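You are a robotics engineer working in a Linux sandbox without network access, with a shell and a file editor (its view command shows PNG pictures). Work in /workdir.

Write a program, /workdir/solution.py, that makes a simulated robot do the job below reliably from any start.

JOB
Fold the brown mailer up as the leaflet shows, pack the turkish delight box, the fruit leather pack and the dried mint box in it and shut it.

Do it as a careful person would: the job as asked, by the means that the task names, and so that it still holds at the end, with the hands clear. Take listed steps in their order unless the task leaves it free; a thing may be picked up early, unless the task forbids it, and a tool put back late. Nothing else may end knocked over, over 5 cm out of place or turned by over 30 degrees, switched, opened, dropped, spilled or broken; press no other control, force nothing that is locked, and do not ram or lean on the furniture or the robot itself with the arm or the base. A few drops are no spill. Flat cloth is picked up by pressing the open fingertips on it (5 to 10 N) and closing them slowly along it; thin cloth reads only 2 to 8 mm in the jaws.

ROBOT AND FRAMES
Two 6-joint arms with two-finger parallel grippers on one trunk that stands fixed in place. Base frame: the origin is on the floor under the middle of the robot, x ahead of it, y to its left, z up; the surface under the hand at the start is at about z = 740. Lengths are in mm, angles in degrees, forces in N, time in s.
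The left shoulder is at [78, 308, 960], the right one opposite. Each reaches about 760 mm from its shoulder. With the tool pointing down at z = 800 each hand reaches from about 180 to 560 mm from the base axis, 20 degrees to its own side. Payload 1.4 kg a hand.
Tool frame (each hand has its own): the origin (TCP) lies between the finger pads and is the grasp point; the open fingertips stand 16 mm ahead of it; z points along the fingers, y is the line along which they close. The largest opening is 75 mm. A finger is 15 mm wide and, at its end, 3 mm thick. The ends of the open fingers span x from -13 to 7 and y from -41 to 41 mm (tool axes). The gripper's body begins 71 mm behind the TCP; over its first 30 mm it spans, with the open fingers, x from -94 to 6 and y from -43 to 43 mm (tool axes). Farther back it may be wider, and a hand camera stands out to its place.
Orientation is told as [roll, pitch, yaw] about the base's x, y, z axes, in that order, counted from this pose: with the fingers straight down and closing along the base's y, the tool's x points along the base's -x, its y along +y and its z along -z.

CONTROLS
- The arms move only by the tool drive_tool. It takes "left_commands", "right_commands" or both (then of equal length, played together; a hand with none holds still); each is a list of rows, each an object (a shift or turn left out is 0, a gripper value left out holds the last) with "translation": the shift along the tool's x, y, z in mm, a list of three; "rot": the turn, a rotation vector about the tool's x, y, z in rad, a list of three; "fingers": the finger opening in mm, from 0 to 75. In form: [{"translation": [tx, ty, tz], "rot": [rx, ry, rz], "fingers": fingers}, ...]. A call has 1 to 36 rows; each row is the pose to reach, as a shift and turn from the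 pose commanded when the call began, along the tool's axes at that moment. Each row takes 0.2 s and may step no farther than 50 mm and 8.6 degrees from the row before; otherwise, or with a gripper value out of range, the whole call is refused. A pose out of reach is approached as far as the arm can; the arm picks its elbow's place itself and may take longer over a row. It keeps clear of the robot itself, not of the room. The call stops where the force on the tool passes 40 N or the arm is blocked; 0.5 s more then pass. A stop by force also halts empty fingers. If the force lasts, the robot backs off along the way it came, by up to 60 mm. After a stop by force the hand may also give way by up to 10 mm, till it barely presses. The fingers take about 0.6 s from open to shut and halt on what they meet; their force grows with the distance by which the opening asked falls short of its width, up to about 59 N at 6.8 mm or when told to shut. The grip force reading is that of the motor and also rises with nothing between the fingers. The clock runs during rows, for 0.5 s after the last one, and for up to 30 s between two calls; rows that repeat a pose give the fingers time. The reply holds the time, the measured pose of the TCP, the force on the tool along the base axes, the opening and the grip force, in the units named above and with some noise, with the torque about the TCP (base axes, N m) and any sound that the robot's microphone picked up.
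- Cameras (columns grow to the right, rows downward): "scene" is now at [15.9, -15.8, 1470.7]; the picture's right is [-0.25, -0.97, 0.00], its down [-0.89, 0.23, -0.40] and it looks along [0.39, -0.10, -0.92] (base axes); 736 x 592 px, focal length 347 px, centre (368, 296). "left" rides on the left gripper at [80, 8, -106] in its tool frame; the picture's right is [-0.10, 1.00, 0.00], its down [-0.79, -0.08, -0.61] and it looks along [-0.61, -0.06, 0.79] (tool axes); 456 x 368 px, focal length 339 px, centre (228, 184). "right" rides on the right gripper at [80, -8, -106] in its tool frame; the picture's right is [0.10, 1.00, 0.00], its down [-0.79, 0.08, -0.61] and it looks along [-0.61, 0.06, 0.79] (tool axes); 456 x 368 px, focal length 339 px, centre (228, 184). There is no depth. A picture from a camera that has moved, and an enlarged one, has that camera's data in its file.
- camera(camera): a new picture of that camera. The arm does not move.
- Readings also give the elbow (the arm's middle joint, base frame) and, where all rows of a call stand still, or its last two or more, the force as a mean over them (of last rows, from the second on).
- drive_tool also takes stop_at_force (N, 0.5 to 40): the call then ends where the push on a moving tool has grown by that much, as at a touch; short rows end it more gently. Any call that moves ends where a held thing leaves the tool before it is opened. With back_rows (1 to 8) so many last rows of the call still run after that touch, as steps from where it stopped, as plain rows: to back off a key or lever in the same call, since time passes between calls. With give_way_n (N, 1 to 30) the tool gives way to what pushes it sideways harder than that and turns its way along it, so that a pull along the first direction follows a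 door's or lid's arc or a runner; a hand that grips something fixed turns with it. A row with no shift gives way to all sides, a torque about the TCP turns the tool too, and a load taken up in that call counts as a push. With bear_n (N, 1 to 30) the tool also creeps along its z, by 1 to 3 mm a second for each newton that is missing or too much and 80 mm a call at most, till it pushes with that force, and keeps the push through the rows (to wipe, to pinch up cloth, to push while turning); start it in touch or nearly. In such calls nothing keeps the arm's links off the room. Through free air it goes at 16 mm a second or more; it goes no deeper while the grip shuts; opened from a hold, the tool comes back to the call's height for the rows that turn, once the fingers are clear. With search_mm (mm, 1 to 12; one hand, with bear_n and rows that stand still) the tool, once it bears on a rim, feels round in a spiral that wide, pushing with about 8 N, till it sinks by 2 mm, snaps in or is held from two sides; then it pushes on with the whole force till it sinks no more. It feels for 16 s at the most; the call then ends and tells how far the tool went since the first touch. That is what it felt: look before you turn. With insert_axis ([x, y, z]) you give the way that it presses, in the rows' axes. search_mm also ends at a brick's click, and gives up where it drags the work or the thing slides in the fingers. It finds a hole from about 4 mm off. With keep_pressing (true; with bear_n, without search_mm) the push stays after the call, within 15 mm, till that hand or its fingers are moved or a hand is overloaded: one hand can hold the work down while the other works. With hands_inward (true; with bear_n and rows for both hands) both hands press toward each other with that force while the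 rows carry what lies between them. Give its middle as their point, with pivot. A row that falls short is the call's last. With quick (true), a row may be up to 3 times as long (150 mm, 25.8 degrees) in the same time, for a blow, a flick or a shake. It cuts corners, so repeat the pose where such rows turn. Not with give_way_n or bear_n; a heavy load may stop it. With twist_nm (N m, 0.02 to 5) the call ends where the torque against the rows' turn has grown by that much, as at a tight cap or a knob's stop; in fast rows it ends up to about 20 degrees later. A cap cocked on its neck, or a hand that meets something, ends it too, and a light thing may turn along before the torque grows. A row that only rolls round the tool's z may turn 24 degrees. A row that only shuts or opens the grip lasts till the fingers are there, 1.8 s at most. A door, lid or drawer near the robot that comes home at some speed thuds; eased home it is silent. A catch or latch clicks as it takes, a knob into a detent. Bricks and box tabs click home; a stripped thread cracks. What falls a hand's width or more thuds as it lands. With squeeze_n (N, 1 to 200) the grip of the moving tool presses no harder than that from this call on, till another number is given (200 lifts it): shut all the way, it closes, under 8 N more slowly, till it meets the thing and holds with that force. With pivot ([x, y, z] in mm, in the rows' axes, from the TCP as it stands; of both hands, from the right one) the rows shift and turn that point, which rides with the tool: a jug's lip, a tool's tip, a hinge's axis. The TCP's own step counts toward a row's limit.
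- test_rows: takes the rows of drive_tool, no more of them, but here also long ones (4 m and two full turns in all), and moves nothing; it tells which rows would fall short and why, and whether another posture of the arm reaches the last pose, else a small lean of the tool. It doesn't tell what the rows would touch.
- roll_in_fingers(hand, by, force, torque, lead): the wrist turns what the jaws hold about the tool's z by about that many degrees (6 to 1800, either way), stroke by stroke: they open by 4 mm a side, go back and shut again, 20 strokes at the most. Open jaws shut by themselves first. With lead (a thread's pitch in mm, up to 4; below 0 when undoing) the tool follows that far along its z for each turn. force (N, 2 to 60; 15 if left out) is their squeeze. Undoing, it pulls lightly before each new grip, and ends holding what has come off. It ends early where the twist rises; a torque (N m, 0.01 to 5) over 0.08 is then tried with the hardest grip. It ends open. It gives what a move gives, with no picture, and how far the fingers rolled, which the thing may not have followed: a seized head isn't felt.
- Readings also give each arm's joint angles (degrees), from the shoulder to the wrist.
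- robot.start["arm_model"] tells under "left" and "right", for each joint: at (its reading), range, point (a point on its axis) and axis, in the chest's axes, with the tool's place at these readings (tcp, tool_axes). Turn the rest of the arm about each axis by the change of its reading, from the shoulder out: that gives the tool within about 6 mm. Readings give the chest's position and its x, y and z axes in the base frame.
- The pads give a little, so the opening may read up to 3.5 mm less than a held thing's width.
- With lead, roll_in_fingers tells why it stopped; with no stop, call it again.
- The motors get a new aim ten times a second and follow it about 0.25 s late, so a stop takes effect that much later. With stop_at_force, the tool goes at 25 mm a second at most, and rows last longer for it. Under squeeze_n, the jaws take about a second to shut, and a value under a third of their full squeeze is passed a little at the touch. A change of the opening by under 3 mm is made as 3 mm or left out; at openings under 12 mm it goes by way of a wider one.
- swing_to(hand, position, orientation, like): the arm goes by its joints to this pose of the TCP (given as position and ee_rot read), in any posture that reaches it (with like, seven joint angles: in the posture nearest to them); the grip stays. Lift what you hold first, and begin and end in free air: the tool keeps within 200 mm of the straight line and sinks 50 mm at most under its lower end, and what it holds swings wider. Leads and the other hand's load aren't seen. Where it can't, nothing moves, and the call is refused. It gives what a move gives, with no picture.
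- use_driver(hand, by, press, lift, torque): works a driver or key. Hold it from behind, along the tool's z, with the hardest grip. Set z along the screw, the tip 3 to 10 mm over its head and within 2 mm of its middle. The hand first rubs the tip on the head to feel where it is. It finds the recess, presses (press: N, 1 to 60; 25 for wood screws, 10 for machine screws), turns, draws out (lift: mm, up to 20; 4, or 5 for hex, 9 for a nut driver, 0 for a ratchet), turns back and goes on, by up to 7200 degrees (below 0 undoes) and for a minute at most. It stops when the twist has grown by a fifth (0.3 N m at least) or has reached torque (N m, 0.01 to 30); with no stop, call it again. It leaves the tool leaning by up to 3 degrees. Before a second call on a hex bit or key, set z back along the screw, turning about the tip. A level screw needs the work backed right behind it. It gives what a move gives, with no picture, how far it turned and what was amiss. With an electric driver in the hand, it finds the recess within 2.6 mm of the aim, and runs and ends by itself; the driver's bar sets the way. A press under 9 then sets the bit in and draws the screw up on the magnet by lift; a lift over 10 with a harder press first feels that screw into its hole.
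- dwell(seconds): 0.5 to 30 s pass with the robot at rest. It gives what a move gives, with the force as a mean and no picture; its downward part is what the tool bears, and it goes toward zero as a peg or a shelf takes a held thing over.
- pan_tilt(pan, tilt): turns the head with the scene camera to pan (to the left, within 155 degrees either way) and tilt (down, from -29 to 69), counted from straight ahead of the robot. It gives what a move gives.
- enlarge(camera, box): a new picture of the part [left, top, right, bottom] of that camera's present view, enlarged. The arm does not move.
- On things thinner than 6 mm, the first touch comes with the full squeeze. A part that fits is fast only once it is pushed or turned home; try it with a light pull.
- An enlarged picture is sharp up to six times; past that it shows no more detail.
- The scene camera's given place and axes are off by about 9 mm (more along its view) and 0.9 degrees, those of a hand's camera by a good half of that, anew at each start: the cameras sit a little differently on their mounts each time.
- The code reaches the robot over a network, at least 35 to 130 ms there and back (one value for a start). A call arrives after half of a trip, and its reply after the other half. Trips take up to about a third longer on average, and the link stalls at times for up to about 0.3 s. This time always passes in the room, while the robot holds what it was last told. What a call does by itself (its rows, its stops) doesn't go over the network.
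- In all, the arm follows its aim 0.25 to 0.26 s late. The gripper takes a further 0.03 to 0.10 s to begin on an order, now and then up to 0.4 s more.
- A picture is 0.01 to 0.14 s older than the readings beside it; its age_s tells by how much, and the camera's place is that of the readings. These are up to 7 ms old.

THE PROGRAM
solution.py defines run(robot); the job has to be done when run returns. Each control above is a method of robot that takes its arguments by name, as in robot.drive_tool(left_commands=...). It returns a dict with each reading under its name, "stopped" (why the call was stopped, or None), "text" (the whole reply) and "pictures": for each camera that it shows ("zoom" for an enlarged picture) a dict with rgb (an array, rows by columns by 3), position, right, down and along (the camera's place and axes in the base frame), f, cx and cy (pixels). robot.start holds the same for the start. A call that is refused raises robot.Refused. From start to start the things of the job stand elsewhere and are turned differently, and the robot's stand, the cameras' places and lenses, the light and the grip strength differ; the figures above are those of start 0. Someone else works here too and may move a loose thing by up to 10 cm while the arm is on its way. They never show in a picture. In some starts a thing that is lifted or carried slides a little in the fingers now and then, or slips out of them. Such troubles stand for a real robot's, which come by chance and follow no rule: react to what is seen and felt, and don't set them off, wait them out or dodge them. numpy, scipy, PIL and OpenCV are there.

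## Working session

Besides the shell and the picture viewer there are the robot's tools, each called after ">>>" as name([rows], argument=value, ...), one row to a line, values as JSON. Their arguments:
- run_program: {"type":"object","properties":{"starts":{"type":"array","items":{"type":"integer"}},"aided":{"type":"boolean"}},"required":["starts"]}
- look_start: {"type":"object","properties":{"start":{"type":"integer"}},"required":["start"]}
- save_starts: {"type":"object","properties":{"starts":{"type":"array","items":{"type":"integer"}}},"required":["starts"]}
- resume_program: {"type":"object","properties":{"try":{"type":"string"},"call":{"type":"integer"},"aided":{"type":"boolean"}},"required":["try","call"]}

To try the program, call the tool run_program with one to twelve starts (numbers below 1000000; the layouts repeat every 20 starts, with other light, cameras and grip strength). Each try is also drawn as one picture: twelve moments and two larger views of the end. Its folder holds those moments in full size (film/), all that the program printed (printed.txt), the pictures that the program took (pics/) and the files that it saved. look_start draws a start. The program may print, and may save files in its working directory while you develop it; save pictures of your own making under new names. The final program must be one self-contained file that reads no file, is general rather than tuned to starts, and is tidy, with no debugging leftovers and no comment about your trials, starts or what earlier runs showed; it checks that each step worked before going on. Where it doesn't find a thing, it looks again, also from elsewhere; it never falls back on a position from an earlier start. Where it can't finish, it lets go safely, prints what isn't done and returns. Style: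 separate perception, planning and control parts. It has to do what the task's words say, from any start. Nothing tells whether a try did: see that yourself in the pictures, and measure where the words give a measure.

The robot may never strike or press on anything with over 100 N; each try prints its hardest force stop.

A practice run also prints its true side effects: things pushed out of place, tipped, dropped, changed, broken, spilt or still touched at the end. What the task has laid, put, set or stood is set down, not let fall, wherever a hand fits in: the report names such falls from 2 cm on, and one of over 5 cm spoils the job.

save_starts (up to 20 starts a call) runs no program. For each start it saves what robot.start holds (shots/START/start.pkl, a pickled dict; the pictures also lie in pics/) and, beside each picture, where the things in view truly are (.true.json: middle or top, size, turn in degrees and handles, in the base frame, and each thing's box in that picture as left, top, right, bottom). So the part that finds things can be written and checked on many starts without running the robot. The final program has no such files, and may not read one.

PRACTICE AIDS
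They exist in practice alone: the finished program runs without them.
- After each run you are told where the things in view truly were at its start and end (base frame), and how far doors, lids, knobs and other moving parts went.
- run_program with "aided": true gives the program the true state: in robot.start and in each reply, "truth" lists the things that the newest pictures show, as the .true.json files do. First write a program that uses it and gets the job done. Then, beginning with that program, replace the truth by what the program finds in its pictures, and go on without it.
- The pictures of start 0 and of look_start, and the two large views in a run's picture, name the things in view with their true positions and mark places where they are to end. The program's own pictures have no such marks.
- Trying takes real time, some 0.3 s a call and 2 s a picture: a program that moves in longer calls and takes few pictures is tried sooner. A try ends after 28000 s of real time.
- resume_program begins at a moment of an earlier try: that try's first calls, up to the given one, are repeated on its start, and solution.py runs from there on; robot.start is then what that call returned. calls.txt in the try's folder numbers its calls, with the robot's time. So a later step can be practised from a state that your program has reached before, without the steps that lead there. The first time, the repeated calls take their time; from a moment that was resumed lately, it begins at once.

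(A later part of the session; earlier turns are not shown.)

```bash
cd /workdir; cat src/a_geometry.py src/b_mailer.py src/c_control.py
```

```text
"""Folds the brown mailer up, packs the three things in it and shuts it.

The parts, in order: geometry, the mailer, control, perception, planning, the job.
Lengths are in mm, angles in degrees, forces in N. "Tip" is the point between the ends of the fingers.
"""
import copy
import itertools
import re
from collections import namedtuple
from contextlib import contextmanager

import cv2
import numpy as np
from scipy.ndimage import gaussian_filter1d
from scipy.optimize import least_squares
from scipy.spatial.transform import Rotation

HANDS = ('left', 'right')
SIDE = {'left': -1, 'right': 1}
OTHER = {'left': 'right', 'right': 'left'}
UP = np.array([0., 0., 1.])
TABLE = 740.


class Failure(Exception):
    """A step that could not be done."""


# ================================================================== geometry

def vec(*a):
    return np.array(a, float)


def unit(a):
    a = np.asarray(a, float)
    return a / max(np.linalg.norm(a), 1e-9)


def sin(deg):
    return np.sin(np.radians(deg))


def cos(deg):
    return np.cos(np.radians(deg))


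def cross(a, b):
    return vec(a[1] * b[2] - a[2] * b[1], a[2] * b[0] - a[0] * b[2], a[0] * b[1] - a[1] * b[0])


def spin(degrees):
    """The rotation matrix of a rotation vector."""
    return cv2.Rodrigues(np.radians(np.asarray(degrees, float)))[0]


def spin_of(rot):
    return Rotation.from_matrix(rot).as_rotvec(degrees=True)


def turn(axis, deg):
    return spin(unit(axis) * deg)


def wrapped(deg, period=360):
    return (deg + period / 2) % period - period / 2


def tool_axes(along, camera_side):
    """Tool orientation from the way the fingers point and the side that its camera is on."""
    z = unit(along)
    x = unit(np.asarray(camera_side, float) - np.dot(camera_side, z) * z)
    return np.column_stack([x, cross(z, x), z])


def inside(outline, points):
    """How far points lie inside a convex outline."""
    along = np.roll(outline, -1, 0)[:, :2] - outline[:, :2]
    normal = np.column_stack([-along[:, 1], along[:, 0]]) / np.linalg.norm(along, axis=1)[:, None]
    normal *= np.sign(normal[0] @ (outline.mean(0) - outline[0])[:2])
    return (points[..., :2] @ normal.T - (outline[:, :2] * normal).sum(1)).min(-1)


def overlap(a, b, gap):
    """Whether two convex outlines come nearer to each other than a gap."""
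    return any(inside(one, np.vstack([other, (other + np.roll(other, 1, 0)) / 2, other.mean(0)])).max() > -gap for one, other in ((a, b), (b, a)))


Way = namedtuple('Way', 'tip rot grip force point', defaults=(None, None, (0, 0, 0), (0, 0, 0)))
Way.__doc__ = 'A pose of the tip, the opening, and the force that a point of the tool (counted from the tip) shall exert.'


# ================================================================ the mailer

CARD = 3.
Panel = namedtuple('Panel', 'parent hinge out outline')


def _panels():
    """The blank laid flat: u to the right, v toward the lid. Each panel turns up about its hinge."""
    def mirrored(half):
        return half + [(-u, v) for u, v in half[::-1]]
    table = {
        'base': (None, (0, 0), (0, 0), mirrored([(93.4, -56.5), (93.4, 56.5)])),
        'front wall': ('base', (0, -56.5), (0, -1), mirrored([(90, -56.5), (90, -121.5)])),
        'back wall': ('base', (0, 56.5), (0, 1), mirrored([(90, 56.5), (90, 121.5)])),
        'lid': ('back wall', (0, 121.5), (0, 1), mirrored([(81.7, 121.5), (81.7, 231.8)])),
        'tuck flap': ('lid', (0, 231.8), (0, 1), mirrored([(77.2, 231.8), (77.2, 271), (71.5, 285), (57, 291)]))}
    ear = [(90, 120), (118, 117.6), (142.2, 103.8), (142.2, 63.5), (138.4, 59.6), (90, 59.5)]
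    wing = [(81.7, 124.4), (90, 125.6), (99.6, 129.7), (110, 136.8), (118.7, 145.6), (127.5, 156.8), (137, 170.3),
            (137, 205), (81.7, 224.4)]
    for hand, s in SIDE.items():
        for name, parent, hinge, outline in (
                (' front ear', 'front wall', 90, [(u, -v) for u, v in ear]),
                (' back ear', 'back wall', 90, ear),
                (' lid wing', 'lid', 81.7, wing),
                (' outer wall', 'base', 93.4, [(93.4, -58), (158.3, -58), (158.3, 58), (93.4, 58)]),
                (' wall top', hand + ' outer wall', 158.3, [(158.3, -56), (165.2, -56), (165.2, 56), (158.3, 56)]),
                (' inner wall', hand + ' wall top', 165.2, [(165.2, -54), (227.5, -50.7), (227.5, 50.7), (165.2, 54)])):
            table[hand + name] = (parent, (s * hinge, 0), (s, 0), [(s * u, v) for u, v in outline])
    return {name: Panel(parent, vec(*hinge, 0), vec(*out, 0), np.array([(u, v, 0) for u, v in outline], float))
            for name, (parent, hinge, out, outline) in table.items()}


PANELS = _panels()


def side_angles(hand, outer, top, inner):
    return {hand + ' outer wall': outer, hand + ' wall top': top, hand + ' inner wall': inner}


def sprung_back(angle):
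    """Where a crease comes to rest after it was held at this angle for some seconds."""
    return .635 * (angle - 12)


class Mailer:
    """Where the middle of the base lies, how it is turned, and how far each crease is bent."""

    def __init__(self, x, y, yaw, angles=None, lift=0.):
        self.origin, self.yaw, self.angles = vec(x, y, TABLE + lift), yaw, dict(angles or {})
        self.axes = turn(UP, yaw)
        self._places = {'base': (self.axes, self.origin + CARD / 2 * UP)}

    @property
    def pose(self):
        return vec(*self.origin[:2], self.yaw)

    def angle(self, name):
        return self.angles.get(name, 0.)

    def bent(self, angles):
        return Mailer(*self.pose, {**self.angles, **angles}, self.origin[2] - TABLE)

    def put(self, pose, lift=0.):
        return Mailer(*pose, self.angles, lift)

    def towards(self, other, count):
        """States that lead evenly from this one to another."""
        return [Mailer(*(self.pose + t * (other.pose - self.pose)),
                       {name: self.angle(name) + t * (other.angle(name) - self.angle(name)) for name in PANELS})
                for t in np.arange(1, count + 1) / count]

    def distance(self, other):
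        """How far the corners of the base lie from those of another state."""
        return np.linalg.norm(self.origin - other.origin) + 110 * np.radians(abs(wrapped(self.yaw - other.yaw)))

    def place(self, name):
        """Rotation and shift that take a flat panel, with z counted from its middle layer, to its present place."""
        if name not in self._places:
            panel = PANELS[name]
            rot, shift = self.place(panel.parent)
            fold = turn(cross(panel.out, UP), self.angle(name))
            self._places[name] = rot @ fold, shift + rot @ (panel.hinge - fold @ panel.hinge)
        return self._places[name]

    def on(self, name, points):
        rot, shift = self.place(name)
        return np.asarray(points, float) @ rot.T + shift

    def at(self, u, v, z):
        return self.origin + self.axes @ vec(u, v, z)

    def local(self, points):
        return (np.asarray(points) - self.origin) @ self.axes

    def tool(self, along, camera_side):
        return self.axes @ tool_axes(along, camera_side)

    def ride(self, way, other):
        """The way of a hand that goes along with the mailer to the place of another state."""
        rot = other.axes @ self.axes.T
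        return way._replace(tip=other.at(*self.local(way.tip)), rot=rot @ way.rot)

    def way(self, place, rot=None, grip=None, force=(0, 0, 0), point=(0, 0, 0)):
        return Way(self.at(*place), rot, grip, self.axes @ vec(*force), point)


# =================================================================== control

UPPER_ARM, FOREARM, WRIST_LINK, ELBOW_BEND = 264., 252.2, 74., 13.76
TIP = vec(0, 0, 16)                                    # from the TCP, in tool axes
WRIST = vec(-44.1, 0, -182.3)                          # from the tip, as are the next two
PALM = vec(6, 0, -87)
HULL = np.array([(x, y, z) for x, z in ((-94, -87), (-94, -110), (6, -87)) for y in (-43, 43)]
                + [(98, 0, -118), (-75, 0, -210), (-10, 0, -210), (0, 0, 0)], float)
POINTING_DOWN = np.diag([-1., 1., -1.])
JOINT_RANGE = np.array([[-148, 173], [-88, 118], [24, 175], [-88, 88], [2, 178], [-118, 118]], float)
JOINT_STIFFNESS = vec(80, 80, 80, 11, 11, 11)          # N m / rad
JOINT_FRICTION = vec(.3, .65, .45, .4, .4, .1)         # degrees by which a motor trails its command
JOINT_PLAY = vec(.16, 0, 0, .06, .03, 0)               # degrees by which a link trails its motor
LARGEST_TRIM = 1.6                                     # degrees that a joint may rest off its command in free air
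LONGEST_LEAD = 80                                      # mm that the command may run ahead of the tool


class Linkage:
    """The geometry of one arm. Its errors are those of the six joints' zeros and of the shoulder's place."""

    def __init__(self, hand, errors=np.zeros(9)):
        self.hand, self.zero = hand, errors[:6]
        self.shoulder = vec(60, -300 * SIDE[hand], 960) + errors[6:9]

    def inverse(self, tip, rot):
        """The motor angles for a pose, or None out of reach."""
        s, z = SIDE[self.hand], rot[:, 2]
        wrist = tip + rot @ WRIST - self.shoulder
        swing = np.degrees(np.arctan2(wrist[1], wrist[0]))
        out, across = vec(cos(swing), sin(swing), 0), vec(-sin(swing), cos(swing), 0)
        link = unit(z - (z @ across) * across)
        joint = wrist - WRIST_LINK * link
        r, h = joint @ out - 20, joint[2]
        d = np.hypot(r, h)
        if not UPPER_ARM - FOREARM < d < UPPER_ARM + FOREARM:
            return None
        lift = 90 - np.degrees(np.arctan2(h, r) + np.arccos((UPPER_ARM ** 2 + d * d - FOREARM ** 2) / (2 * UPPER_ARM * d)))
        elbow = 180 + ELBOW_BEND - np.degrees(np.arccos((UPPER_ARM ** 2 + FOREARM ** 2 - d * d) / (2 * UPPER_ARM * FOREARM)))
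        pitch = 180 - np.degrees(np.arctan2(link @ out, -link[2])) - lift - elbow
        yaw = 90 - s * np.degrees(np.arctan2(z @ across, z @ link))
        x = cross(across, link)
        roll = s * np.degrees(np.arctan2(rot[:, 0] @ cross(z, x), rot[:, 0] @ x))
        return vec(s * swing, lift, elbow, pitch, yaw, roll) - self.zero

    def forward(self, angles, point=(0, 0, 0)):
        """The tip, the tool's orientation, and the Jacobian (m / rad) of a point of the tool."""
        s, q = SIDE[self.hand], angles + self.zero
        out, across = vec(cos(s * q[0]), sin(s * q[0]), 0), vec(-sin(s * q[0]), cos(s * q[0]), 0)

        def link(deg):
            return sin(deg) * out + cos(deg) * UP
        lift = self.shoulder + 20 * out
        elbow = lift + UPPER_ARM * link(q[1])
        pitch = elbow + FOREARM * link(q[1] + q[2] - ELBOW_BEND)
        last = link(q[1] + q[2] + q[3])
        wrist = pitch + WRIST_LINK * last
        z = cos(s * (90 - q[4])) * last + sin(s * (90 - q[4])) * across
        unrolled = cross(across, last)
        x = cos(s * q[5]) * unrolled + sin(s * q[5]) * cross(z, unrolled)
        rot = np.column_stack([x, cross(z, x), z])
        tip = wrist - rot @ WRIST
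        axes = (self.shoulder, s * UP), (lift, across), (elbow, across), (pitch, across), (wrist, s * unrolled), (wrist, s * z)
        return tip, rot, np.column_stack([cross(axis, tip + rot @ point - on) / 1000 for on, axis in axes])

    def margin(self, tip, rot):
        """How far the joints stay from their limits."""
        q = self.inverse(tip, rot)
        return -90. if q is None else min((q - JOINT_RANGE[:, 0]).min(), (JOINT_RANGE[:, 1] - q).min())

    def solve(self, way):
        """The motor angles for a way, with the tool leaned outward or inward as little as is needed to get there."""
        across = cross(way.tip - self.shoulder, UP)
        for lean in sorted(np.arange(-30, 60, .5), key=abs):
            rot = turn(across, lean) @ way.rot
            if self.margin(way.tip, rot) >= 3:
                return self.inverse(way.tip, rot)
        raise Failure('%s is out of reach of the %s hand' % (np.round(way.tip), self.hand))


class Arms:
    """Moves the tips along paths, aiming off by what friction, sag and the wanted force bend the soft joints."""

    def __init__(self, robot):
        self.robot, self.reading, self.clicks = robot, robot.start, 0
        self.nominal = {hand: Linkage(hand) for hand in HANDS}
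        self.linkage = dict(self.nominal)
        self.trim = {hand: np.zeros(6) for hand in HANDS}
        self.drift = {hand: np.zeros(6) for hand in HANDS}
        self.command = {hand: self.told_pose(hand) for hand in HANDS}
        self.goal = {hand: Way(*self.pose(hand), self.width(hand), np.zeros(3), np.zeros(3)) for hand in HANDS}

    def told_pose(self, hand):
        rot = Rotation.from_euler('xyz', self.reading[hand + '_ee_rot'], degrees=True).as_matrix() @ POINTING_DOWN
        return np.array(self.reading[hand + '_position']) + rot @ TIP, rot

    def motors(self, hand):
        angles = self.nominal[hand].inverse(*self.told_pose(hand))
        return np.delete(self.reading[hand + '_joint angles'], 2) if angles is None else angles

    def joints(self, hand):
        return self.motors(hand) - JOINT_PLAY * self.drift[hand] / JOINT_FRICTION

    def pose(self, hand):
        return self.linkage[hand].forward(self.joints(hand))[:2]

    def width(self, hand):
        return float(np.clip(self.reading[hand + '_gripper_width'], 0, 75))

    def recalibrate(self, hand, errors):
        angles = self.linkage[hand].solve(self.goal[hand])
        self.linkage[hand] = Linkage(hand, errors)
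        tip, rot, _ = self.linkage[hand].forward(angles)
        self.goal[hand] = self.goal[hand]._replace(tip=tip, rot=rot)

    def settle(self, hand):
        """In free air: from now on aim off by as much as the hand has come to rest off its goal."""
        def wanted():
            return self.trim[hand] + self.linkage[hand].solve(self.goal[hand]) - self.joints(hand)
        if np.abs(wanted()).max() > LARGEST_TRIM:
            self._stay(hand)
            self.trim[hand] = np.zeros(6)
            self.move({hand: [self.goal[hand]]}, rest=2)
        self.trim[hand] = np.clip(wanted(), -LARGEST_TRIM, LARGEST_TRIM)

    def catch_up(self, *hands):
        """Lead hands that drag something on by as much as they trail their goals."""
        goals = {hand: self.goal[hand].tip for hand in hands}
        for _ in range(2):
            self.move({hand: [self.goal[hand]._replace(tip=self.goal[hand].tip + np.clip(goals[hand] - self.pose(hand)[0], -25, 25) * (1, 1, 0))]
                       for hand in hands}, step=8, rest=1, may_stop=True)

    def wait(self, seconds):
        self._take(self.robot.dwell(seconds=seconds))

    def swing(self, hand, *ways, start=None):
        """A path through these ways along which the joints turn evenly and the hand does not dip."""
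        def lowest(tip, rot):
            return (tip + HULL @ rot.T)[:, 2].min()
        path, a, linkage = [], start or self.goal[hand], self.linkage[hand]
        for b in ways:
            q0, q1 = linkage.solve(a), linkage.solve(b)
            floor = min(lowest(a.tip, a.rot), lowest(b.tip, b.rot))
            count = int(np.abs(q1 - q0).max() / 10) + 1
            for t in np.arange(1, count) / count:
                tip, rot, _ = linkage.forward(q0 + t * (q1 - q0))
                path.append(Way(tip + max(0, floor - lowest(tip, rot)) * UP, rot, b.grip))
            path.append(b)
            a = b
        return path

    def move(self, paths, step=35, rest=0, may_stop=False, **options):
        """Play {hand: [Way, ...]} at up to step mm a row, then rest for so many rows.

        A path that comes too near the trunk is shifted away from it. Being held up is a failure, unless it may stop."""
        steps = {hand: self._steps(hand, path, step) for hand, path in paths.items()}
        count = max(len(s) for s in steps.values()) + rest
        steps = {hand: s + s[-1:] * (count - len(s)) for hand, s in steps.items()}
        for _ in range(6):
            steps, why = self._play(steps, options)
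            if not steps:
                return
            if 'left the tool' not in why and (may_stop or 'out of reach' not in why):
                break
            for hand in re.findall(r"(left|right) hand[^)]*robot's body", why):
                steps[hand] = [way._replace(tip=way.tip + (12, 0, 0)) for way in steps[hand]]
            options = {}
        for hand in HANDS:
            self.goal[hand] = Way(*self.pose(hand), self.goal[hand].grip, np.zeros(3), np.zeros(3))
        if not may_stop:
            raise Failure(why)

    def _steps(self, hand, path, step):
        steps, a = [], self.goal[hand]
        for b in path:
            b = Way(vec(*b.tip), a.rot if b.rot is None else b.rot, a.grip if b.grip is None else b.grip, vec(*b.force), vec(*b.point))
            twist = spin_of(a.rot.T @ b.rot)
            count = int(np.ceil(max(1, np.linalg.norm(b.tip - a.tip) / step, np.linalg.norm(b.force - a.force) / (1 + step / 6),
                                    np.linalg.norm(twist) / min(7, 2 + step / 3), abs(b.grip - a.grip) / 25)))
            for t in np.arange(1, count + 1) / count:
                steps.append(Way(a.tip + t * (b.tip - a.tip), a.rot @ spin(t * twist), a.grip + t * (b.grip - a.grip),
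                                 a.force + t * (b.force - a.force), a.point + t * (b.point - a.point)))
            a = b
        return steps

    def _aims(self, hand, steps):
        """For each row: the pose to command, the way that it serves, and the allowance for friction."""
        linkage = self.linkage[hand]
        aims, drift, before, (tip0, rot0) = [], self.drift[hand], linkage.solve(self.goal[hand]), self.command[hand]
        for way in steps:
            q = linkage.solve(way)
            drift = np.clip(drift + 3 * (q - before), -JOINT_FRICTION, JOINT_FRICTION)
            before = q
            jacobian = linkage.forward(q, way.point)[2]
            bend = jacobian.T @ way.force / JOINT_STIFFNESS
            bend = np.degrees(bend) * min(1, LONGEST_LEAD / (1000 * np.linalg.norm(jacobian @ bend) + 1e-6))
            q = q + drift * (1 + JOINT_PLAY / JOINT_FRICTION) + self.trim[hand] + bend
            tip, rot, _ = self.nominal[hand].forward(np.clip(q, JOINT_RANGE[:, 0] - [0, 0, 6, 0, 0, 0], JOINT_RANGE[:, 1]))
            twist = spin_of(rot0.T @ rot)
            count = int(np.ceil(max(1, np.linalg.norm(tip - tip0) / 46, np.linalg.norm(twist) / 8.3)))
            aims += [(tip0 + t * (tip - tip0), rot0 @ spin(t * twist), way, drift) for t in np.arange(1, count + 1) / count]
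            tip0, rot0 = tip, rot
        return aims

    def _play(self, steps, options):
        """Drive through the steps. After a stop, return those that are left, for both hands."""
        aims = {hand: self._aims(hand, s) for hand, s in steps.items()}
        count = max(len(a) for a in aims.values())
        aims = {hand: a + a[-1:] * (count - len(a)) for hand, a in aims.items()}
        for first in range(0, count, 36):
            rows = {}
            for hand, a in aims.items():
                tip0, rot0 = self.command[hand]
                rows[hand + '_commands'] = [
                    {'translation': (rot0.T @ (tip - rot @ TIP - tip0) + TIP).tolist(),
                     'rot': np.radians(spin_of(rot0.T @ rot)).tolist(), 'fingers': float(np.clip(way.grip, 0, 75))}
                    for tip, rot, way, _ in a[first:first + 36]]
            self._take(self.robot.drive_tool(**rows, **options))
            short = re.findall(r'((left|right) hand out of reach.*)', self.reading['text'])
            why = self.reading['stopped'] or ' '.join(line for line, _ in short)
            last = min([count - first, 36] + [int(row) for row in re.findall(r'row (\d+)', why)]) + first - 1
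            for hand, a in aims.items():
                tip, rot, self.goal[hand], self.drift[hand] = a[last]
                self.command[hand] = tip, rot
            for hand in HANDS if self.reading['stopped'] else [hand for _, hand in short]:
                self._stay(hand)
            if why:
                rest = slice(min(last + 1, count - 1), None)
                return {hand: [a[2] for a in aims[hand][rest]] if hand in aims else [self.goal[hand]] for hand in HANDS}, why
        return None, None

    def _stay(self, hand):
        """Make the measured pose the commanded one, when that is no longer known."""
        self.command[hand] = self.told_pose(hand)
        try:
            self._take(self.robot.swing_to(hand=hand, position=list(self.reading[hand + '_position']),
                                           orientation=list(self.reading[hand + '_ee_rot']), like=list(self.reading[hand + '_joint angles'])))
        except self.robot.Refused:
            pass

    def _take(self, reading):
        self.reading = reading
        self.clicks += ' '.join(re.findall('heard:.*', reading['text'])).count('click')
```

```bash
cd /workdir; cat dev/overlay.py; cat dev/log.sh; ls runs/129_start121 | head -50; grep -n "pack the" runs/129_start121/log.txt
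```

```text
# ---------------------------------------------------------------- development overlay
import pickle, zlib, base64, sys, time, traceback
np.set_printoptions(precision=1, suppress=True, linewidth=200)
_print = print
def print(*a, **k):
    with open('log.txt', 'a') as f: _print(*a, file=f)
    if not AWAY or str(a[0]).startswith(('FAILED', 'REACHED', 'Could', 'The ', 'Not')): _print(*a)
def _enc(o):
    if isinstance(o, View): return ('View', dict(place=o.place, axes=o.axes, f=o.f, centre=o.centre, light=np.zeros(o.light.shape, np.uint8)))
    if isinstance(o, Mailer): return ('Mailer', (*o.pose, o.angles, o.origin[2] - TABLE))
    if isinstance(o, Proxy): return ('robot', None)
    if isinstance(o, tuple) and hasattr(o, '_fields'): return ('nt', type(o).__name__, [_enc(x) for x in o])
    if isinstance(o, (Job, Arms, Eyes, Table, Linkage)): return ('obj', type(o).__name__, {k: _enc(v) for k, v in vars(o).items() if k != 'reading' and not (isinstance(o, Eyes) and k == 'arms')})
    if isinstance(o, dict): return ('dict', {k: _enc(v) for k, v in o.items()})
    if isinstance(o, (list, tuple)): return (type(o).__name__, [_enc(x) for x in o])
    return ('raw', o)
def _dec(e, robot):
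    k = e[0]
    if k == 'View': v = View.__new__(View); vars(v).update(e[1]); return v
    if k == 'Mailer': return Mailer(*e[1])
    if k == 'robot': return robot
    if k == 'nt':
        o = globals()[e[1]](*[_dec(x, robot) for x in e[2]])
        return [i for i in ITEMS if i.name == o.name][0] if e[1] == 'Item' else o
    if k == 'obj': c = globals()[e[1]]; o = c.__new__(c); vars(o).update({n: _dec(v, robot) for n, v in e[2].items()}); return o
    if k == 'dict': return {n: _dec(v, robot) for n, v in e[1].items()}
    if k in ('list', 'tuple'): return {'list': list, 'tuple': tuple}[k](_dec(x, robot) for x in e[1])
    return e[1]
class Proxy:
    def __init__(s, robot):
        s._r, s.start, s.Refused, s.n, s.T, s.new, s.pic, s.frame, s.time, s.npic = robot, robot.start, robot.Refused, 0, {}, {}, None, None, robot.start['time_s'], 0
        s.note(robot.start)
    def note(s, r):
        s.time = r.get('time_s', s.time)
        if r.get('pictures'):
            s.new = {t['name']: t for t in r.get('truth', [])}; s.T.update(s.new)
    def __getattr__(s, name):
        def call(**k):
            s.n += 1; r = getattr(s._r, name)(**k); s.note(r)
            if name in ('camera', 'enlarge'): s.pic = list(r['pictures'].values())[0]
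            if r.get('stopped'): print('   STOP', s.n, _where(), r['stopped'][:110])
            for h in re.findall('(?:left|right) hand out of reach.*', r.get('text', '')): print('   SHORT', s.n, _where(), h[:5], h[58:150])
            for h in re.findall('heard:.*', r.get('text', '')): print('   ', s.n, h[:60])
            return r
        return call
    def true_box(s):
        m = s.T['brown mailer']; p = vec(*m['centre'][:2], m['yaw'])
        if s.frame is not None:
            a, b = s.frame; d = b[2] - a[2]; p = vec(*(b[:2] + turn(UP, d)[:2, :2] @ (p[:2] - a[:2])), p[2] + d)
        return Mailer(*p, {n[13:]: t['now'] for n, t in s.T.items() if 'now' in t and n.startswith('brown mailer ')})
def _where():
    f, st = sys._getframe(1), []
    while f and f.f_code.co_name not in ('attempt', 'run'):
        if f.f_code.co_name not in ('call', '_play', 'move', '_mailer', 'look', '<dictcomp>', '<genexpr>', 'peek', 'approach', 'travel'): st.append(f'{f.f_code.co_name}:{f.f_lineno}')
        f = f.f_back
    return '<'.join(st[:2])
def _short(n): return {'front wall': 'F', 'back wall': 'B', 'lid': 'lid', 'tuck flap': 'tuck'}.get(n) or ''.join(w[0] for w in n.split())
def _record(eyes, box, panels, tag):
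    R = eyes.robot; p = R.pic; R.npic += 1
    pickle.dump(dict(pic={**p, 'rgb': cv2.imencode('.png', np.asarray(p['rgb'], np.uint8))[1]}, turn=eyes.head_turn, shift=eyes.head_shift, box=_enc(box), panels=panels, tag=tag,
                     truth=_enc(R.true_box()) if R.T else None, fresh=[n[13:] for n in R.new], tilt=R.T and R.T['brown mailer']['tilt'], goals=_enc({h: (*eyes.arms.pose(h), eyes.arms.width(h)) for h in HANDS}),
                     linkage=_enc(eyes.arms.linkage)), open(f'look{R.n:04d}.pkl', 'wb'))
def _complete(eyes, box, panels):
    R = eyes.robot
    if not R.T: return
    pic, new = R.pic, dict(R.new)
    for _ in range(2):
        stale = [n for n in panels if n != 'base' and 'brown mailer ' + n not in new]
        if not stale: break
        eyes.close_up(R.true_box().on(stale[0], PANELS[stale[0]].outline.mean(0)), 14); new.update(R.new)
    R.pic, R.new = pic, new
_mailer0, _level0 = Eyes.mailer, Eyes.level_head
def _mailer(self, box, panels, rivals=(), loose=False):
    R = self.robot; t0 = time.process_time(); found = None
    if TRUST == 'truth' and R.T:
        self.close_up(box.at(0, 10, 90) if box.angle('back wall') > 45 else box.at(0, 70, 0), 250 if box.angle('back wall') > 45 else 300)
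    else:
        try: found = _mailer0(self, box, panels, rivals, loose)
        except Failure:
            if not R.T or TRUST == 'vision': _record(self, box, panels, _where()); raise
    _complete(self, box, panels)
    _record(self, box, panels, _where())
    if not R.T:
        print(f'  [{R.n}]', _where(), found.pose, *[f'{_short(n)}={found.angle(n):.0f}' for n in panels]); return found
    T = R.true_box(); stale = [n for n in PANELS if 'brown mailer ' + n not in R.new]
    T = T.bent({n: (found or box).angle(n) for n in stale}); A = {n: T.angle(n) for n in panels}
    if 'lid' in A and 'back wall' not in A: A['lid'] += T.angle('back wall') - box.angle('back wall')
    true = box.put(T.pose).bent(A); note = ''
    if found is not None:
        e = found.pose - true.pose; ea = {n: found.angle(n) - true.angle(n) for n in panels}
        bad = found.distance(true) > 6 or any(abs(v) > 8 for v in ea.values())
        note = f"{'BAD' if bad else 'err'} {e} " + ' '.join(f'{_short(n)}{v:+.0f}' for n, v in ea.items())
        if bad and TRUST == 'check': found = None
    elif TRUST != 'truth': note = 'UNSEEN'
    print(f'  [{R.n}]', _where(), T.pose, f"t{R.T['brown mailer']['tilt']}", *[f'{_short(n)}={T.angle(n):.0f}' + '?' * (n in stale) for n in PANELS if n in panels or abs(T.angle(n) - box.angle(n)) > 7], note)
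    return found or true
def _level(self, box):
    R = self.robot; box = _level0(self, box)
    if R.T:
        m = R.T['brown mailer']; R.frame = vec(*m['centre'][:2], m['yaw']), box.pose; print('  head', self.head_turn, self.head_shift, 'frame', box.pose - R.frame[0], box.pose)
    return box
Eyes.mailer, Eyes.level_head = _mailer, _level
def peek(job, tag='', *panels, hand=None):
    R = job.eyes.robot; box = job.box
    job.eyes.close_up(box.at(0, 10, 70), 200); _complete(job.eyes, box, panels); T = R.true_box()
    print(f'   ({R.n})', tag, T.pose - box.pose, f"t{R.T['brown mailer']['tilt']}", *[f'{_short(n)}={T.angle(n):.0f}' + '?' * ('brown mailer ' + n not in R.new) for n in panels],
          *[f"{h[0]}{T.local(job.arms.pose(h)[0])} e{T.axes.T @ (job.arms.pose(h)[0] - job.arms.goal[h].tip)} w{job.arms.width(h):.1f} f{T.axes.T @ job.arms.reading[h + '_force']}" for h in ([hand] if hand else [])])
def run(robot):
    global FIRST, LAST
    R = Proxy(robot)
    if STATES:
        FIRST, LAST, STATE = STATES[min(STATES, key=lambda t: abs(t - robot.start['time_s']))]
        e, R.n, R.frame, T = pickle.loads(zlib.decompress(base64.b64decode(STATE))); R.T = {**T, **R.T}
        job = _dec(e, R); job.eyes.arms = job.arms; job.arms.reading = robot.start; job.arms.clicks = 0; job.clicks_when_locked = {}; job.eyes.robot = R
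    else: job = Job(R)
    steps = job.steps()
    try:
        for i in range(FIRST, LAST + 1):
            print(f'{i} {steps[i][0]} t={R.time:.0f}')
            if RETRY: ok = job.attempt(steps[i])
            else:
                try: steps[i][1](*steps[i][2]); ok = True
                except Failure as f: print('FAILED', f, _where(), [f'{x.name}:{x.lineno}' for x in traceback.extract_tb(f.__traceback__)[1:4]]); ok = False
            if not ok: break
            job.arms.wait(.5)
            open(f'state{i + 1}_{R.n}.txt', 'wb').write(base64.b64encode(zlib.compress(pickle.dumps((_enc(job), R.n, R.frame, R.T)))))
            if i == 0:
                pickle.dump((job.table._inside, job.table._free, job.box.pose, job.items), open('table.pkl', 'wb')); print('  places', *[p.pose for p in job.places if isinstance(p, Mailer)], *job.items.values())
            if i == 3:
                for h in HANDS: print('  ', h, len(job.eyes.sightings[h]), job.arms.linkage[h].zero, job.arms.linkage[h].shoulder - job.arms.nominal[h].shoulder, job.eyes.mount_turn[h])
        else: print('REACHED', LAST, f't={R.time:.0f}')
        if job.box is not None and LAST > 0: job.eyes.close_up(job.box.at(0, 10, 60), 220)
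    finally:
        pass
#!/bin/bash
# log.sh run from-step [to-step]
sed -n "/^$2 /,/^$((${3:-99}+1)) /p" runs/$1/log.txt | sed 's/approach:[0-9]*<//; s/<fold_front_wall:[0-9]*//; s/; the commanded pose.*//; s/ [lr][wib][twe]=\(7[89]\|8[0-9]\|9[0-9]\|100\)\b//g' | grep -v 'err \[[^]]*\] *$' | cut -c1-${W:-170}
calls.txt
film
film.png
log.txt
look0120.pkl
look0175.pkl
look0181.pkl
look0189.pkl
look0198.pkl
look0201.pkl
look0203.pkl
look0230.pkl
look0233.pkl
look0235.pkl
look0243.pkl
look0257.pkl
look0261.pkl
look0263.pkl
look0265.pkl
look0267.pkl
look0275.pkl
look0289.pkl
look0303.pkl
look0307.pkl
look0309.pkl
look0328.pkl
look0357.pkl
look0362.pkl
look0366.pkl
look0381.pkl
look0385.pkl
look0405.pkl
look0411.pkl
look0414.pkl
look0426.pkl
look0437.pkl
look0447.pkl
look0458.pkl
look0470.pkl
look0485.pkl
look0509.pkl
look0534.pkl
look0549.pkl
pics
printed.txt
solution.py
state10_304.txt
state11_358.txt
state12_382.txt
state13_406.txt
54:13 pack the turkish delight box t=958
58:14 pack the fruit leather pack t=1025
61:15 pack the dried mint box t=1075
65:Could not pack the dried mint box: the dried mint box has slipped out of the fingers.
69:Could not pack the dried mint box: the dried mint box has slipped out of the fingers.
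70:Could not pack the dried mint box: the mailer is not seen clearly.
71:Could not pack the dried mint box: the mailer is not seen clearly.
```

```bash
cd /workdir; grep -n "class Eyes" src/d_perception.py; sed -n '/^ITEMS/,/^$/p' src/d_perception.py; sed -n '/class Eyes/,$p' src/d_perception.py
```

```text
392:class Eyes:
ITEMS = (Item('turkish delight box', vec(100, 52, 22), vec(.28, -.26)),
         Item('fruit leather pack', vec(85, 48, 18), vec(.38, .58)),
         Item('dried mint box', vec(70, 45, 18), vec(-.35, .15)))
CELL = 4.
GRID = np.stack(np.meshgrid(np.arange(60, 900, CELL), np.arange(-660, 660, CELL), indexing='ij'), -1)
FINGER_END = vec(4.8, 0, -.3)                           # what a hand camera sees of the fingers, from the tip
FINGER_SPAN = 78.

class Eyes:
    """The three cameras, put right by what they show of the flat blank and of the fingers."""

    def __init__(self, robot, arms):
        self.robot, self.arms = robot, arms
        self.head_turn, self.head_shift = np.zeros(3), np.zeros(3)
        self.mount_turn = {hand: np.zeros(3) for hand in HANDS}
        self.backdrop = {hand: 0. for hand in HANDS}
        self.sightings = {hand: [] for hand in HANDS}
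        self.head, self.mount = None, {}
        for hand in HANDS:
            if hand in robot.start['pictures'] and arms.width(hand) > 72:
                self._note_fingers(hand, View(robot.start['pictures'][hand]))

    def turn_head(self, pan, tilt=66):
        self.robot.pan_tilt(pan=pan, tilt=tilt)
        self.head = self._from_head(self.robot.camera(camera='scene')['pictures']['scene'])
        return self.head

    def _from_head(self, picture):
        view = View(picture)
        return view.moved(spin(self.head_turn), self.head_shift, view.place)

    def close_up(self, middle, reach):
        """An enlarged picture of what lies within reach of a place."""
        half = reach * self.head.f / np.linalg.norm(middle - self.head.place) * vec(1, .8)
        size = vec(*self.head.light.shape[::-1])
        centre = np.clip(self.head.project(middle), half, size - half)
        box = np.round([*(centre - half), *(centre + half)]).astype(int).tolist()
        return self._from_head(self.robot.enlarge(camera='scene', box=box)['pictures']['zoom'])

    def blank(self):
        """Find the flat blank anywhere on the table."""
        for pan, tilt in ((0, 66), (-30, 62), (30, 62), (0, 50)):
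            box = find_blank(self.turn_head(pan, tilt))
            view = self.close_up(box.at(0, 85, 0), 330)
            box = follow(view, box, {}, 12)
            if agreement(view, box) > .22:
                break
        else:
            raise Failure('the flat mailer is not in view')
        if tilt != 66:
            self.turn_head(0)
        return box

    def level_head(self, box):
        """Correct the head camera's tilt and height by the flat blank, whose size is known."""
        view = self.close_up(box.at(0, 85, 0), 300)

        def scene(x):
            return view.moved(spin((x[3], x[4], 0)), x[5] * UP, view.place), box.put(x[:3])
        prior = vec(*box.pose, 0, 0, 0)
        x = polish(scene, search(scene, prior, (15, 15, 4, 0, 0, 0), 3), prior, (50, 50, 10, .9, .9, 12), (12, 9, 6, 4, 3, 3))[0]
        if agreement(*scene(x)) < .25:
            raise Failure('the flat mailer is not seen clearly')
        self.head_turn, self.head_shift = self.head_turn + (x[3], x[4], 0), self.head_shift + x[5] * UP
        self.head = self.head.moved(spin((x[3], x[4], 0)), x[5] * UP, self.head.place)
        return scene(x)[1]

    def mailer(self, box, panels, rivals=(), loose=False):
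        """The mailer as it is now, given how it is expected and how else it might be bent. If loose, it may have been moved far."""
        standing = box.angle('back wall') > 45
        for pan in (0, 0, -20, 20, 0):
            if pan:
                self.turn_head(pan)
            view = self.close_up(box.at(0, 10, 90) if standing else box.at(0, 70, 0), 250 if standing else 300)
            if pan:
                self.turn_head(0)
            options = [follow(view, box.bent(bend), panels, span) for span in (20, 110)[:1 + loose] for bend in ({}, *rivals)]
            found = max(options, key=lambda option: support(view, option) * (1.1 if option is options[0] else 1))
            if agreement(view, found) < .28:
                loose = True
            elif found.distance(box) > 25:
                box, loose = box.put(found.pose), False
            else:
                return found
        raise Failure('the mailer is not seen clearly')

    def item(self, item):
        """Find an item on the table with the head camera."""
        for pan, tilt in ((0, 66), (35, 60), (-35, 60), (0, 45)):
            pose = find_item(self.turn_head(pan, tilt), item)
            if pose is not None:
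                break
        if tilt != 66:
            self.turn_head(0)
        if pose is None:
            raise Failure('the %s is not in view' % item.name)
        return pose

    def _note_fingers(self, hand, view):
        """Learn from the open fingers in a hand camera's picture how the camera sits on the hand."""
        self.backdrop[hand] = np.maximum(self.backdrop[hand], view.rgb[..., 0] - .5 * view.rgb[..., 2])
        tip, rot = self.arms.told_pose(hand)
        view = view.moved(rot.T, -tip, tip)
        rays = view.ray(fingertips(self.backdrop[hand]))
        depths = np.linalg.lstsq(np.column_stack([-rays[0], rays[1]]), vec(0, FINGER_SPAN, 0), rcond=None)[0]
        off = FINGER_END - view.place - depths @ rays / 2
        self.mount[hand] = view.place - FINGER_END + (off if np.linalg.norm(off) < 18 else 0), view.axes

    def _hand_camera(self, hand, linkage, mount_turn, joints):
        tip, rot, _ = linkage.forward(joints)
        place, axes = self.mount[hand]
        return tip + rot @ (FINGER_END + spin(mount_turn) @ place), rot @ spin(mount_turn) @ axes

    def from_hand(self, hand):
        """A picture from a hand whose fingers are wide open."""
        view = View(self.robot.camera(camera=hand)['pictures'][hand])
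        self._note_fingers(hand, view)
        view.place, view.axes = self._hand_camera(hand, self.arms.linkage[hand], self.mount_turn[hand], self.arms.joints(hand))
        return view

    def sight_blank(self, hand, box):
        """Add a sighting of the flat blank, and return the errors of the arm that explain all sightings best."""
        view, covariance = locate_camera(self.from_hand(hand), box, 8 if len(self.sightings[hand]) < 3 else 4)
        if agreement(view, box) > .26:
            weight = np.linalg.inv(np.linalg.cholesky(covariance + np.diag(np.repeat([.2, .9], 3) ** 2)))
            self.sightings[hand].append((self.arms.joints(hand), view.place, view.axes, weight))

        def misfit(x):
            parts, linkage = [x / np.repeat([3, 14, .4], [6, 3, 3]) / 2], Linkage(hand, x[:9])
            for joints, place, axes, weight in self.sightings[hand]:
                model_place, model_axes = self._hand_camera(hand, linkage, x[9:], joints)
                parts.append(weight @ np.r_[spin_of(axes.T @ model_axes), model_place - place] / 2)
            return np.concatenate(parts)
        x = least_squares(misfit, np.zeros(12), loss='soft_l1').x
        self.mount_turn[hand] = x[9:]
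        return x[:9]
```

```bash
cd /workdir; for s in 121 134; do dev/log.sh 129_start$s 13; cat runs/129_start$s/printed.txt | tail -5; done; sed -n '465,490p' runs/129_start121/calls.txt | cut -c1-200
```

```text
13 pack the turkish delight box t=958
  [411] unhold:1485<pack:1640 [367.4  -2.8 -89.4] t0 F=89? lid=-0? tuck=0? err [ 0.2 -0.4 -0.2] lid+0 tuck+0 F+0
  [414] pack:1641 [367.4  -2.8 -89.4] t0 lid=-1? tuck=1? err [ 0.2  0.3 -0.3] lid+0 tuck+0
  [426] pack:1648 [367.4  -2.8 -89.4] t0 lid=-1? tuck=1? err [ 0.2  0.3 -0.4] lid+0 tuck+0
14 pack the fruit leather pack t=1025
  [437] pack:1641 [365.4  -2.8 -90.4] t0 lid=0? tuck=1? err [0.5 0.  0.5] lid+0 tuck+0
  [447] pack:1648 [365.4  -2.8 -90.4] t0 lid=0? tuck=1? err [0.4 0.1 0.6] lid+0 tuck+0
15 pack the dried mint box t=1075
  [458] pack:1641 [365.4  -2.8 -90.4] t0 lid=0? tuck=1? err [0.4 0.1 0.5] lid+0 tuck+0
  [470] pack:1648 [365.4  -2.8 -90.4] t0 lid=0? tuck=1? err [0.4 0.1 0.5] lid+0 tuck+0
   STOP 471 pack:1650 stopped in row 9 (left hand): the held thing left the tool
Could not pack the dried mint box: the dried mint box has slipped out of the fingers.
  [485] pack:1641 [365.4  -2.8 -90.4] t0 lid=0? tuck=1 err [ 0.3 -0.   0.6] lid+0 tuck+1
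  [509] pack:1648 [271.9 -79.2 -72.4] t0 lid=-8 tuck=1 err [ 0.8 -0.4 -0.4] lid+1 tuck+1
   STOP 510 pack:1650 stopped in row 6 (left hand): the held thing left the tool
Could not pack the dried mint box: the dried mint box has slipped out of the fingers.
Could not pack the dried mint box: the mailer is not seen clearly.
Could not pack the dried mint box: the mailer is not seen clearly.
Could not put the things aside: the turkish delight box has slipped out of the fingers.
Could not pack the dried mint box: the dried mint box has slipped out of the fingers.
Could not pack the dried mint box: the dried mint box has slipped out of the fingers.
Could not pack the dried mint box: the mailer is not seen clearly.
Could not pack the dried mint box: the mailer is not seen clearly.
13 pack the turkish delight box t=1102
  [429] unhold:1485<pack:1640 [371.3   1.  -87.1] t0 F=89? lid=-2? tuck=2? liw=101 err [ 0.6  1.7 -0.2] lid+0 tuck+0 F+0
  [432] pack:1641 [371.3   1.  -87.1] t0 lid=-1? tuck=2? liw=101 err [ 0.7  1.7 -0.2] lid+0 tuck+0
  [442] pack:1648 [371.3   1.  -87.1] t0 lid=-2? tuck=2? liw=101 err [ 0.7  1.7 -0.3] lid+0 tuck+0
14 pack the fruit leather pack t=1162
  [453] pack:1641 [371.3   1.  -87.1] t0 lid=-1? tuck=2? liw=101 err [ 0.2  1.7 -0.4] lid+0 tuck+0
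  [463] pack:1648 [371.3   1.  -87.1] t0 lid=-1? tuck=2? liw=101 err [ 0.2  1.7 -0.4] lid+0 tuck+0
15 pack the dried mint box t=1203
  [474] pack:1641 [371.3   1.  -87.1] t0 lid=-1? tuck=2? liw=101 err [ 0.1  1.7 -0.3] lid+0 tuck+0
  [484] pack:1648 [371.3   1.  -87.1] t0 lid=-1? tuck=2? liw=101 err [ 0.1  1.7 -0.3] lid+0 tuck+0
   STOP 485 pack:1650 stopped in row 5 (left hand): the held thing left the tool
Could not pack the dried mint box: the dried mint box has slipped out of the fingers.
  [499] pack:1641 [371.3   1.  -87.1] t0 lid=-1? tuck=-0 liw=101 err [ 0.1  1.7 -0.3] lid+0 tuck+2
   STOP 518 grip:1558<take:1550 stopped in row 7 (left hand): the force on the tool passed its limit at 40 N (the readings are from after the 
Could not pack the dried mint box: stopped in row 7 (left hand): the force on the tool passed its limit at 40 N (the readings are from after the stop)
  [527] pack:1641 [315.2 -46.9 -84.1] t0 lid=-8 tuck=-0 err [1.1 2.2 0.3] lid-0 tuck+2
  [531] pinch:1438<hold:1464 [315.2 -46.9 -84.1] t0 lid=-8 tuck=2? liw=101 err [1.1 2.2 0.3] lid+0 tuck+0
  [535] hold:1466<pack:1642 [316.2 -46.9 -83.1] t0 lid=-8 tuck=2? liw=101 err [ 0.4  2.1 -0.2] lid+0 tuck+0
  [539] hold:1470<pack:1642 [379.3  -5.  -89.1] t0 lid=-8 tuck=3? liw=101 err [ 1.   1.5 -0.7] lid+0 tuck+0
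  [542] unhold:1485<pack:1643 [379.3  -5.  -89.1] t0 F=91 lid=-8 tuck=-0 err [ 0.9  1.5 -0.7] lid+0 tuck+3 F-1
  [552] pack:1648 [379.3  -5.  -89.1] t0 lid=-8? tuck=3? liw=101 err [ 0.8  1.5 -0.7] lid+0 tuck+0
Could not pack the dried mint box: the dried mint box is not seen in the box.
  [568] pack:1641 [379.3  -5.  -90.1] t0 lid=-8? tuck=-0 liw=101 err [0.8 1.5 0.3] lid+0 tuck+3
Could not pack the dried mint box: the dried mint box is not in view.
Could not pack the dried mint box: the dried mint box has slipped out of the fingers.
Could not pack the dried mint box: stopped in row 7 (left hand): the force on the tool passed its limit at 40 N (the readings are from after the stop); the commanded pose is now the measured one.
Could not pack the dried mint box: the dried mint box is not seen in the box.
Could not pack the dried mint box: the dried mint box is not in view.
465 1098.3 s drive_tool
466 1099.5 s drive_tool
467 1106.0 s drive_tool
468 1106.1 s enlarge
469 1113.3 s enlarge
470 1113.5 s enlarge
471 1116.2 s drive_tool
472 1116.9 s swing_to
473 1117.7 s swing_to
474 1118.5 s drive_tool
475 1119.7 s drive_tool
476 1120.9 s drive_tool
477 1122.5 s drive_tool
478 1127.3 s drive_tool
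479 1130.0 s drive_tool
480 1131.2 s drive_tool
481 1132.8 s drive_tool
482 1135.2 s drive_tool
483 1135.2 s enlarge
484 1143.3 s enlarge
485 1143.5 s enlarge
486 1143.7 s enlarge
487 1147.4 s drive_tool
488 1147.5 s camera
489 1151.0 s drive_tool
490 1152.0 s pan_tilt
```

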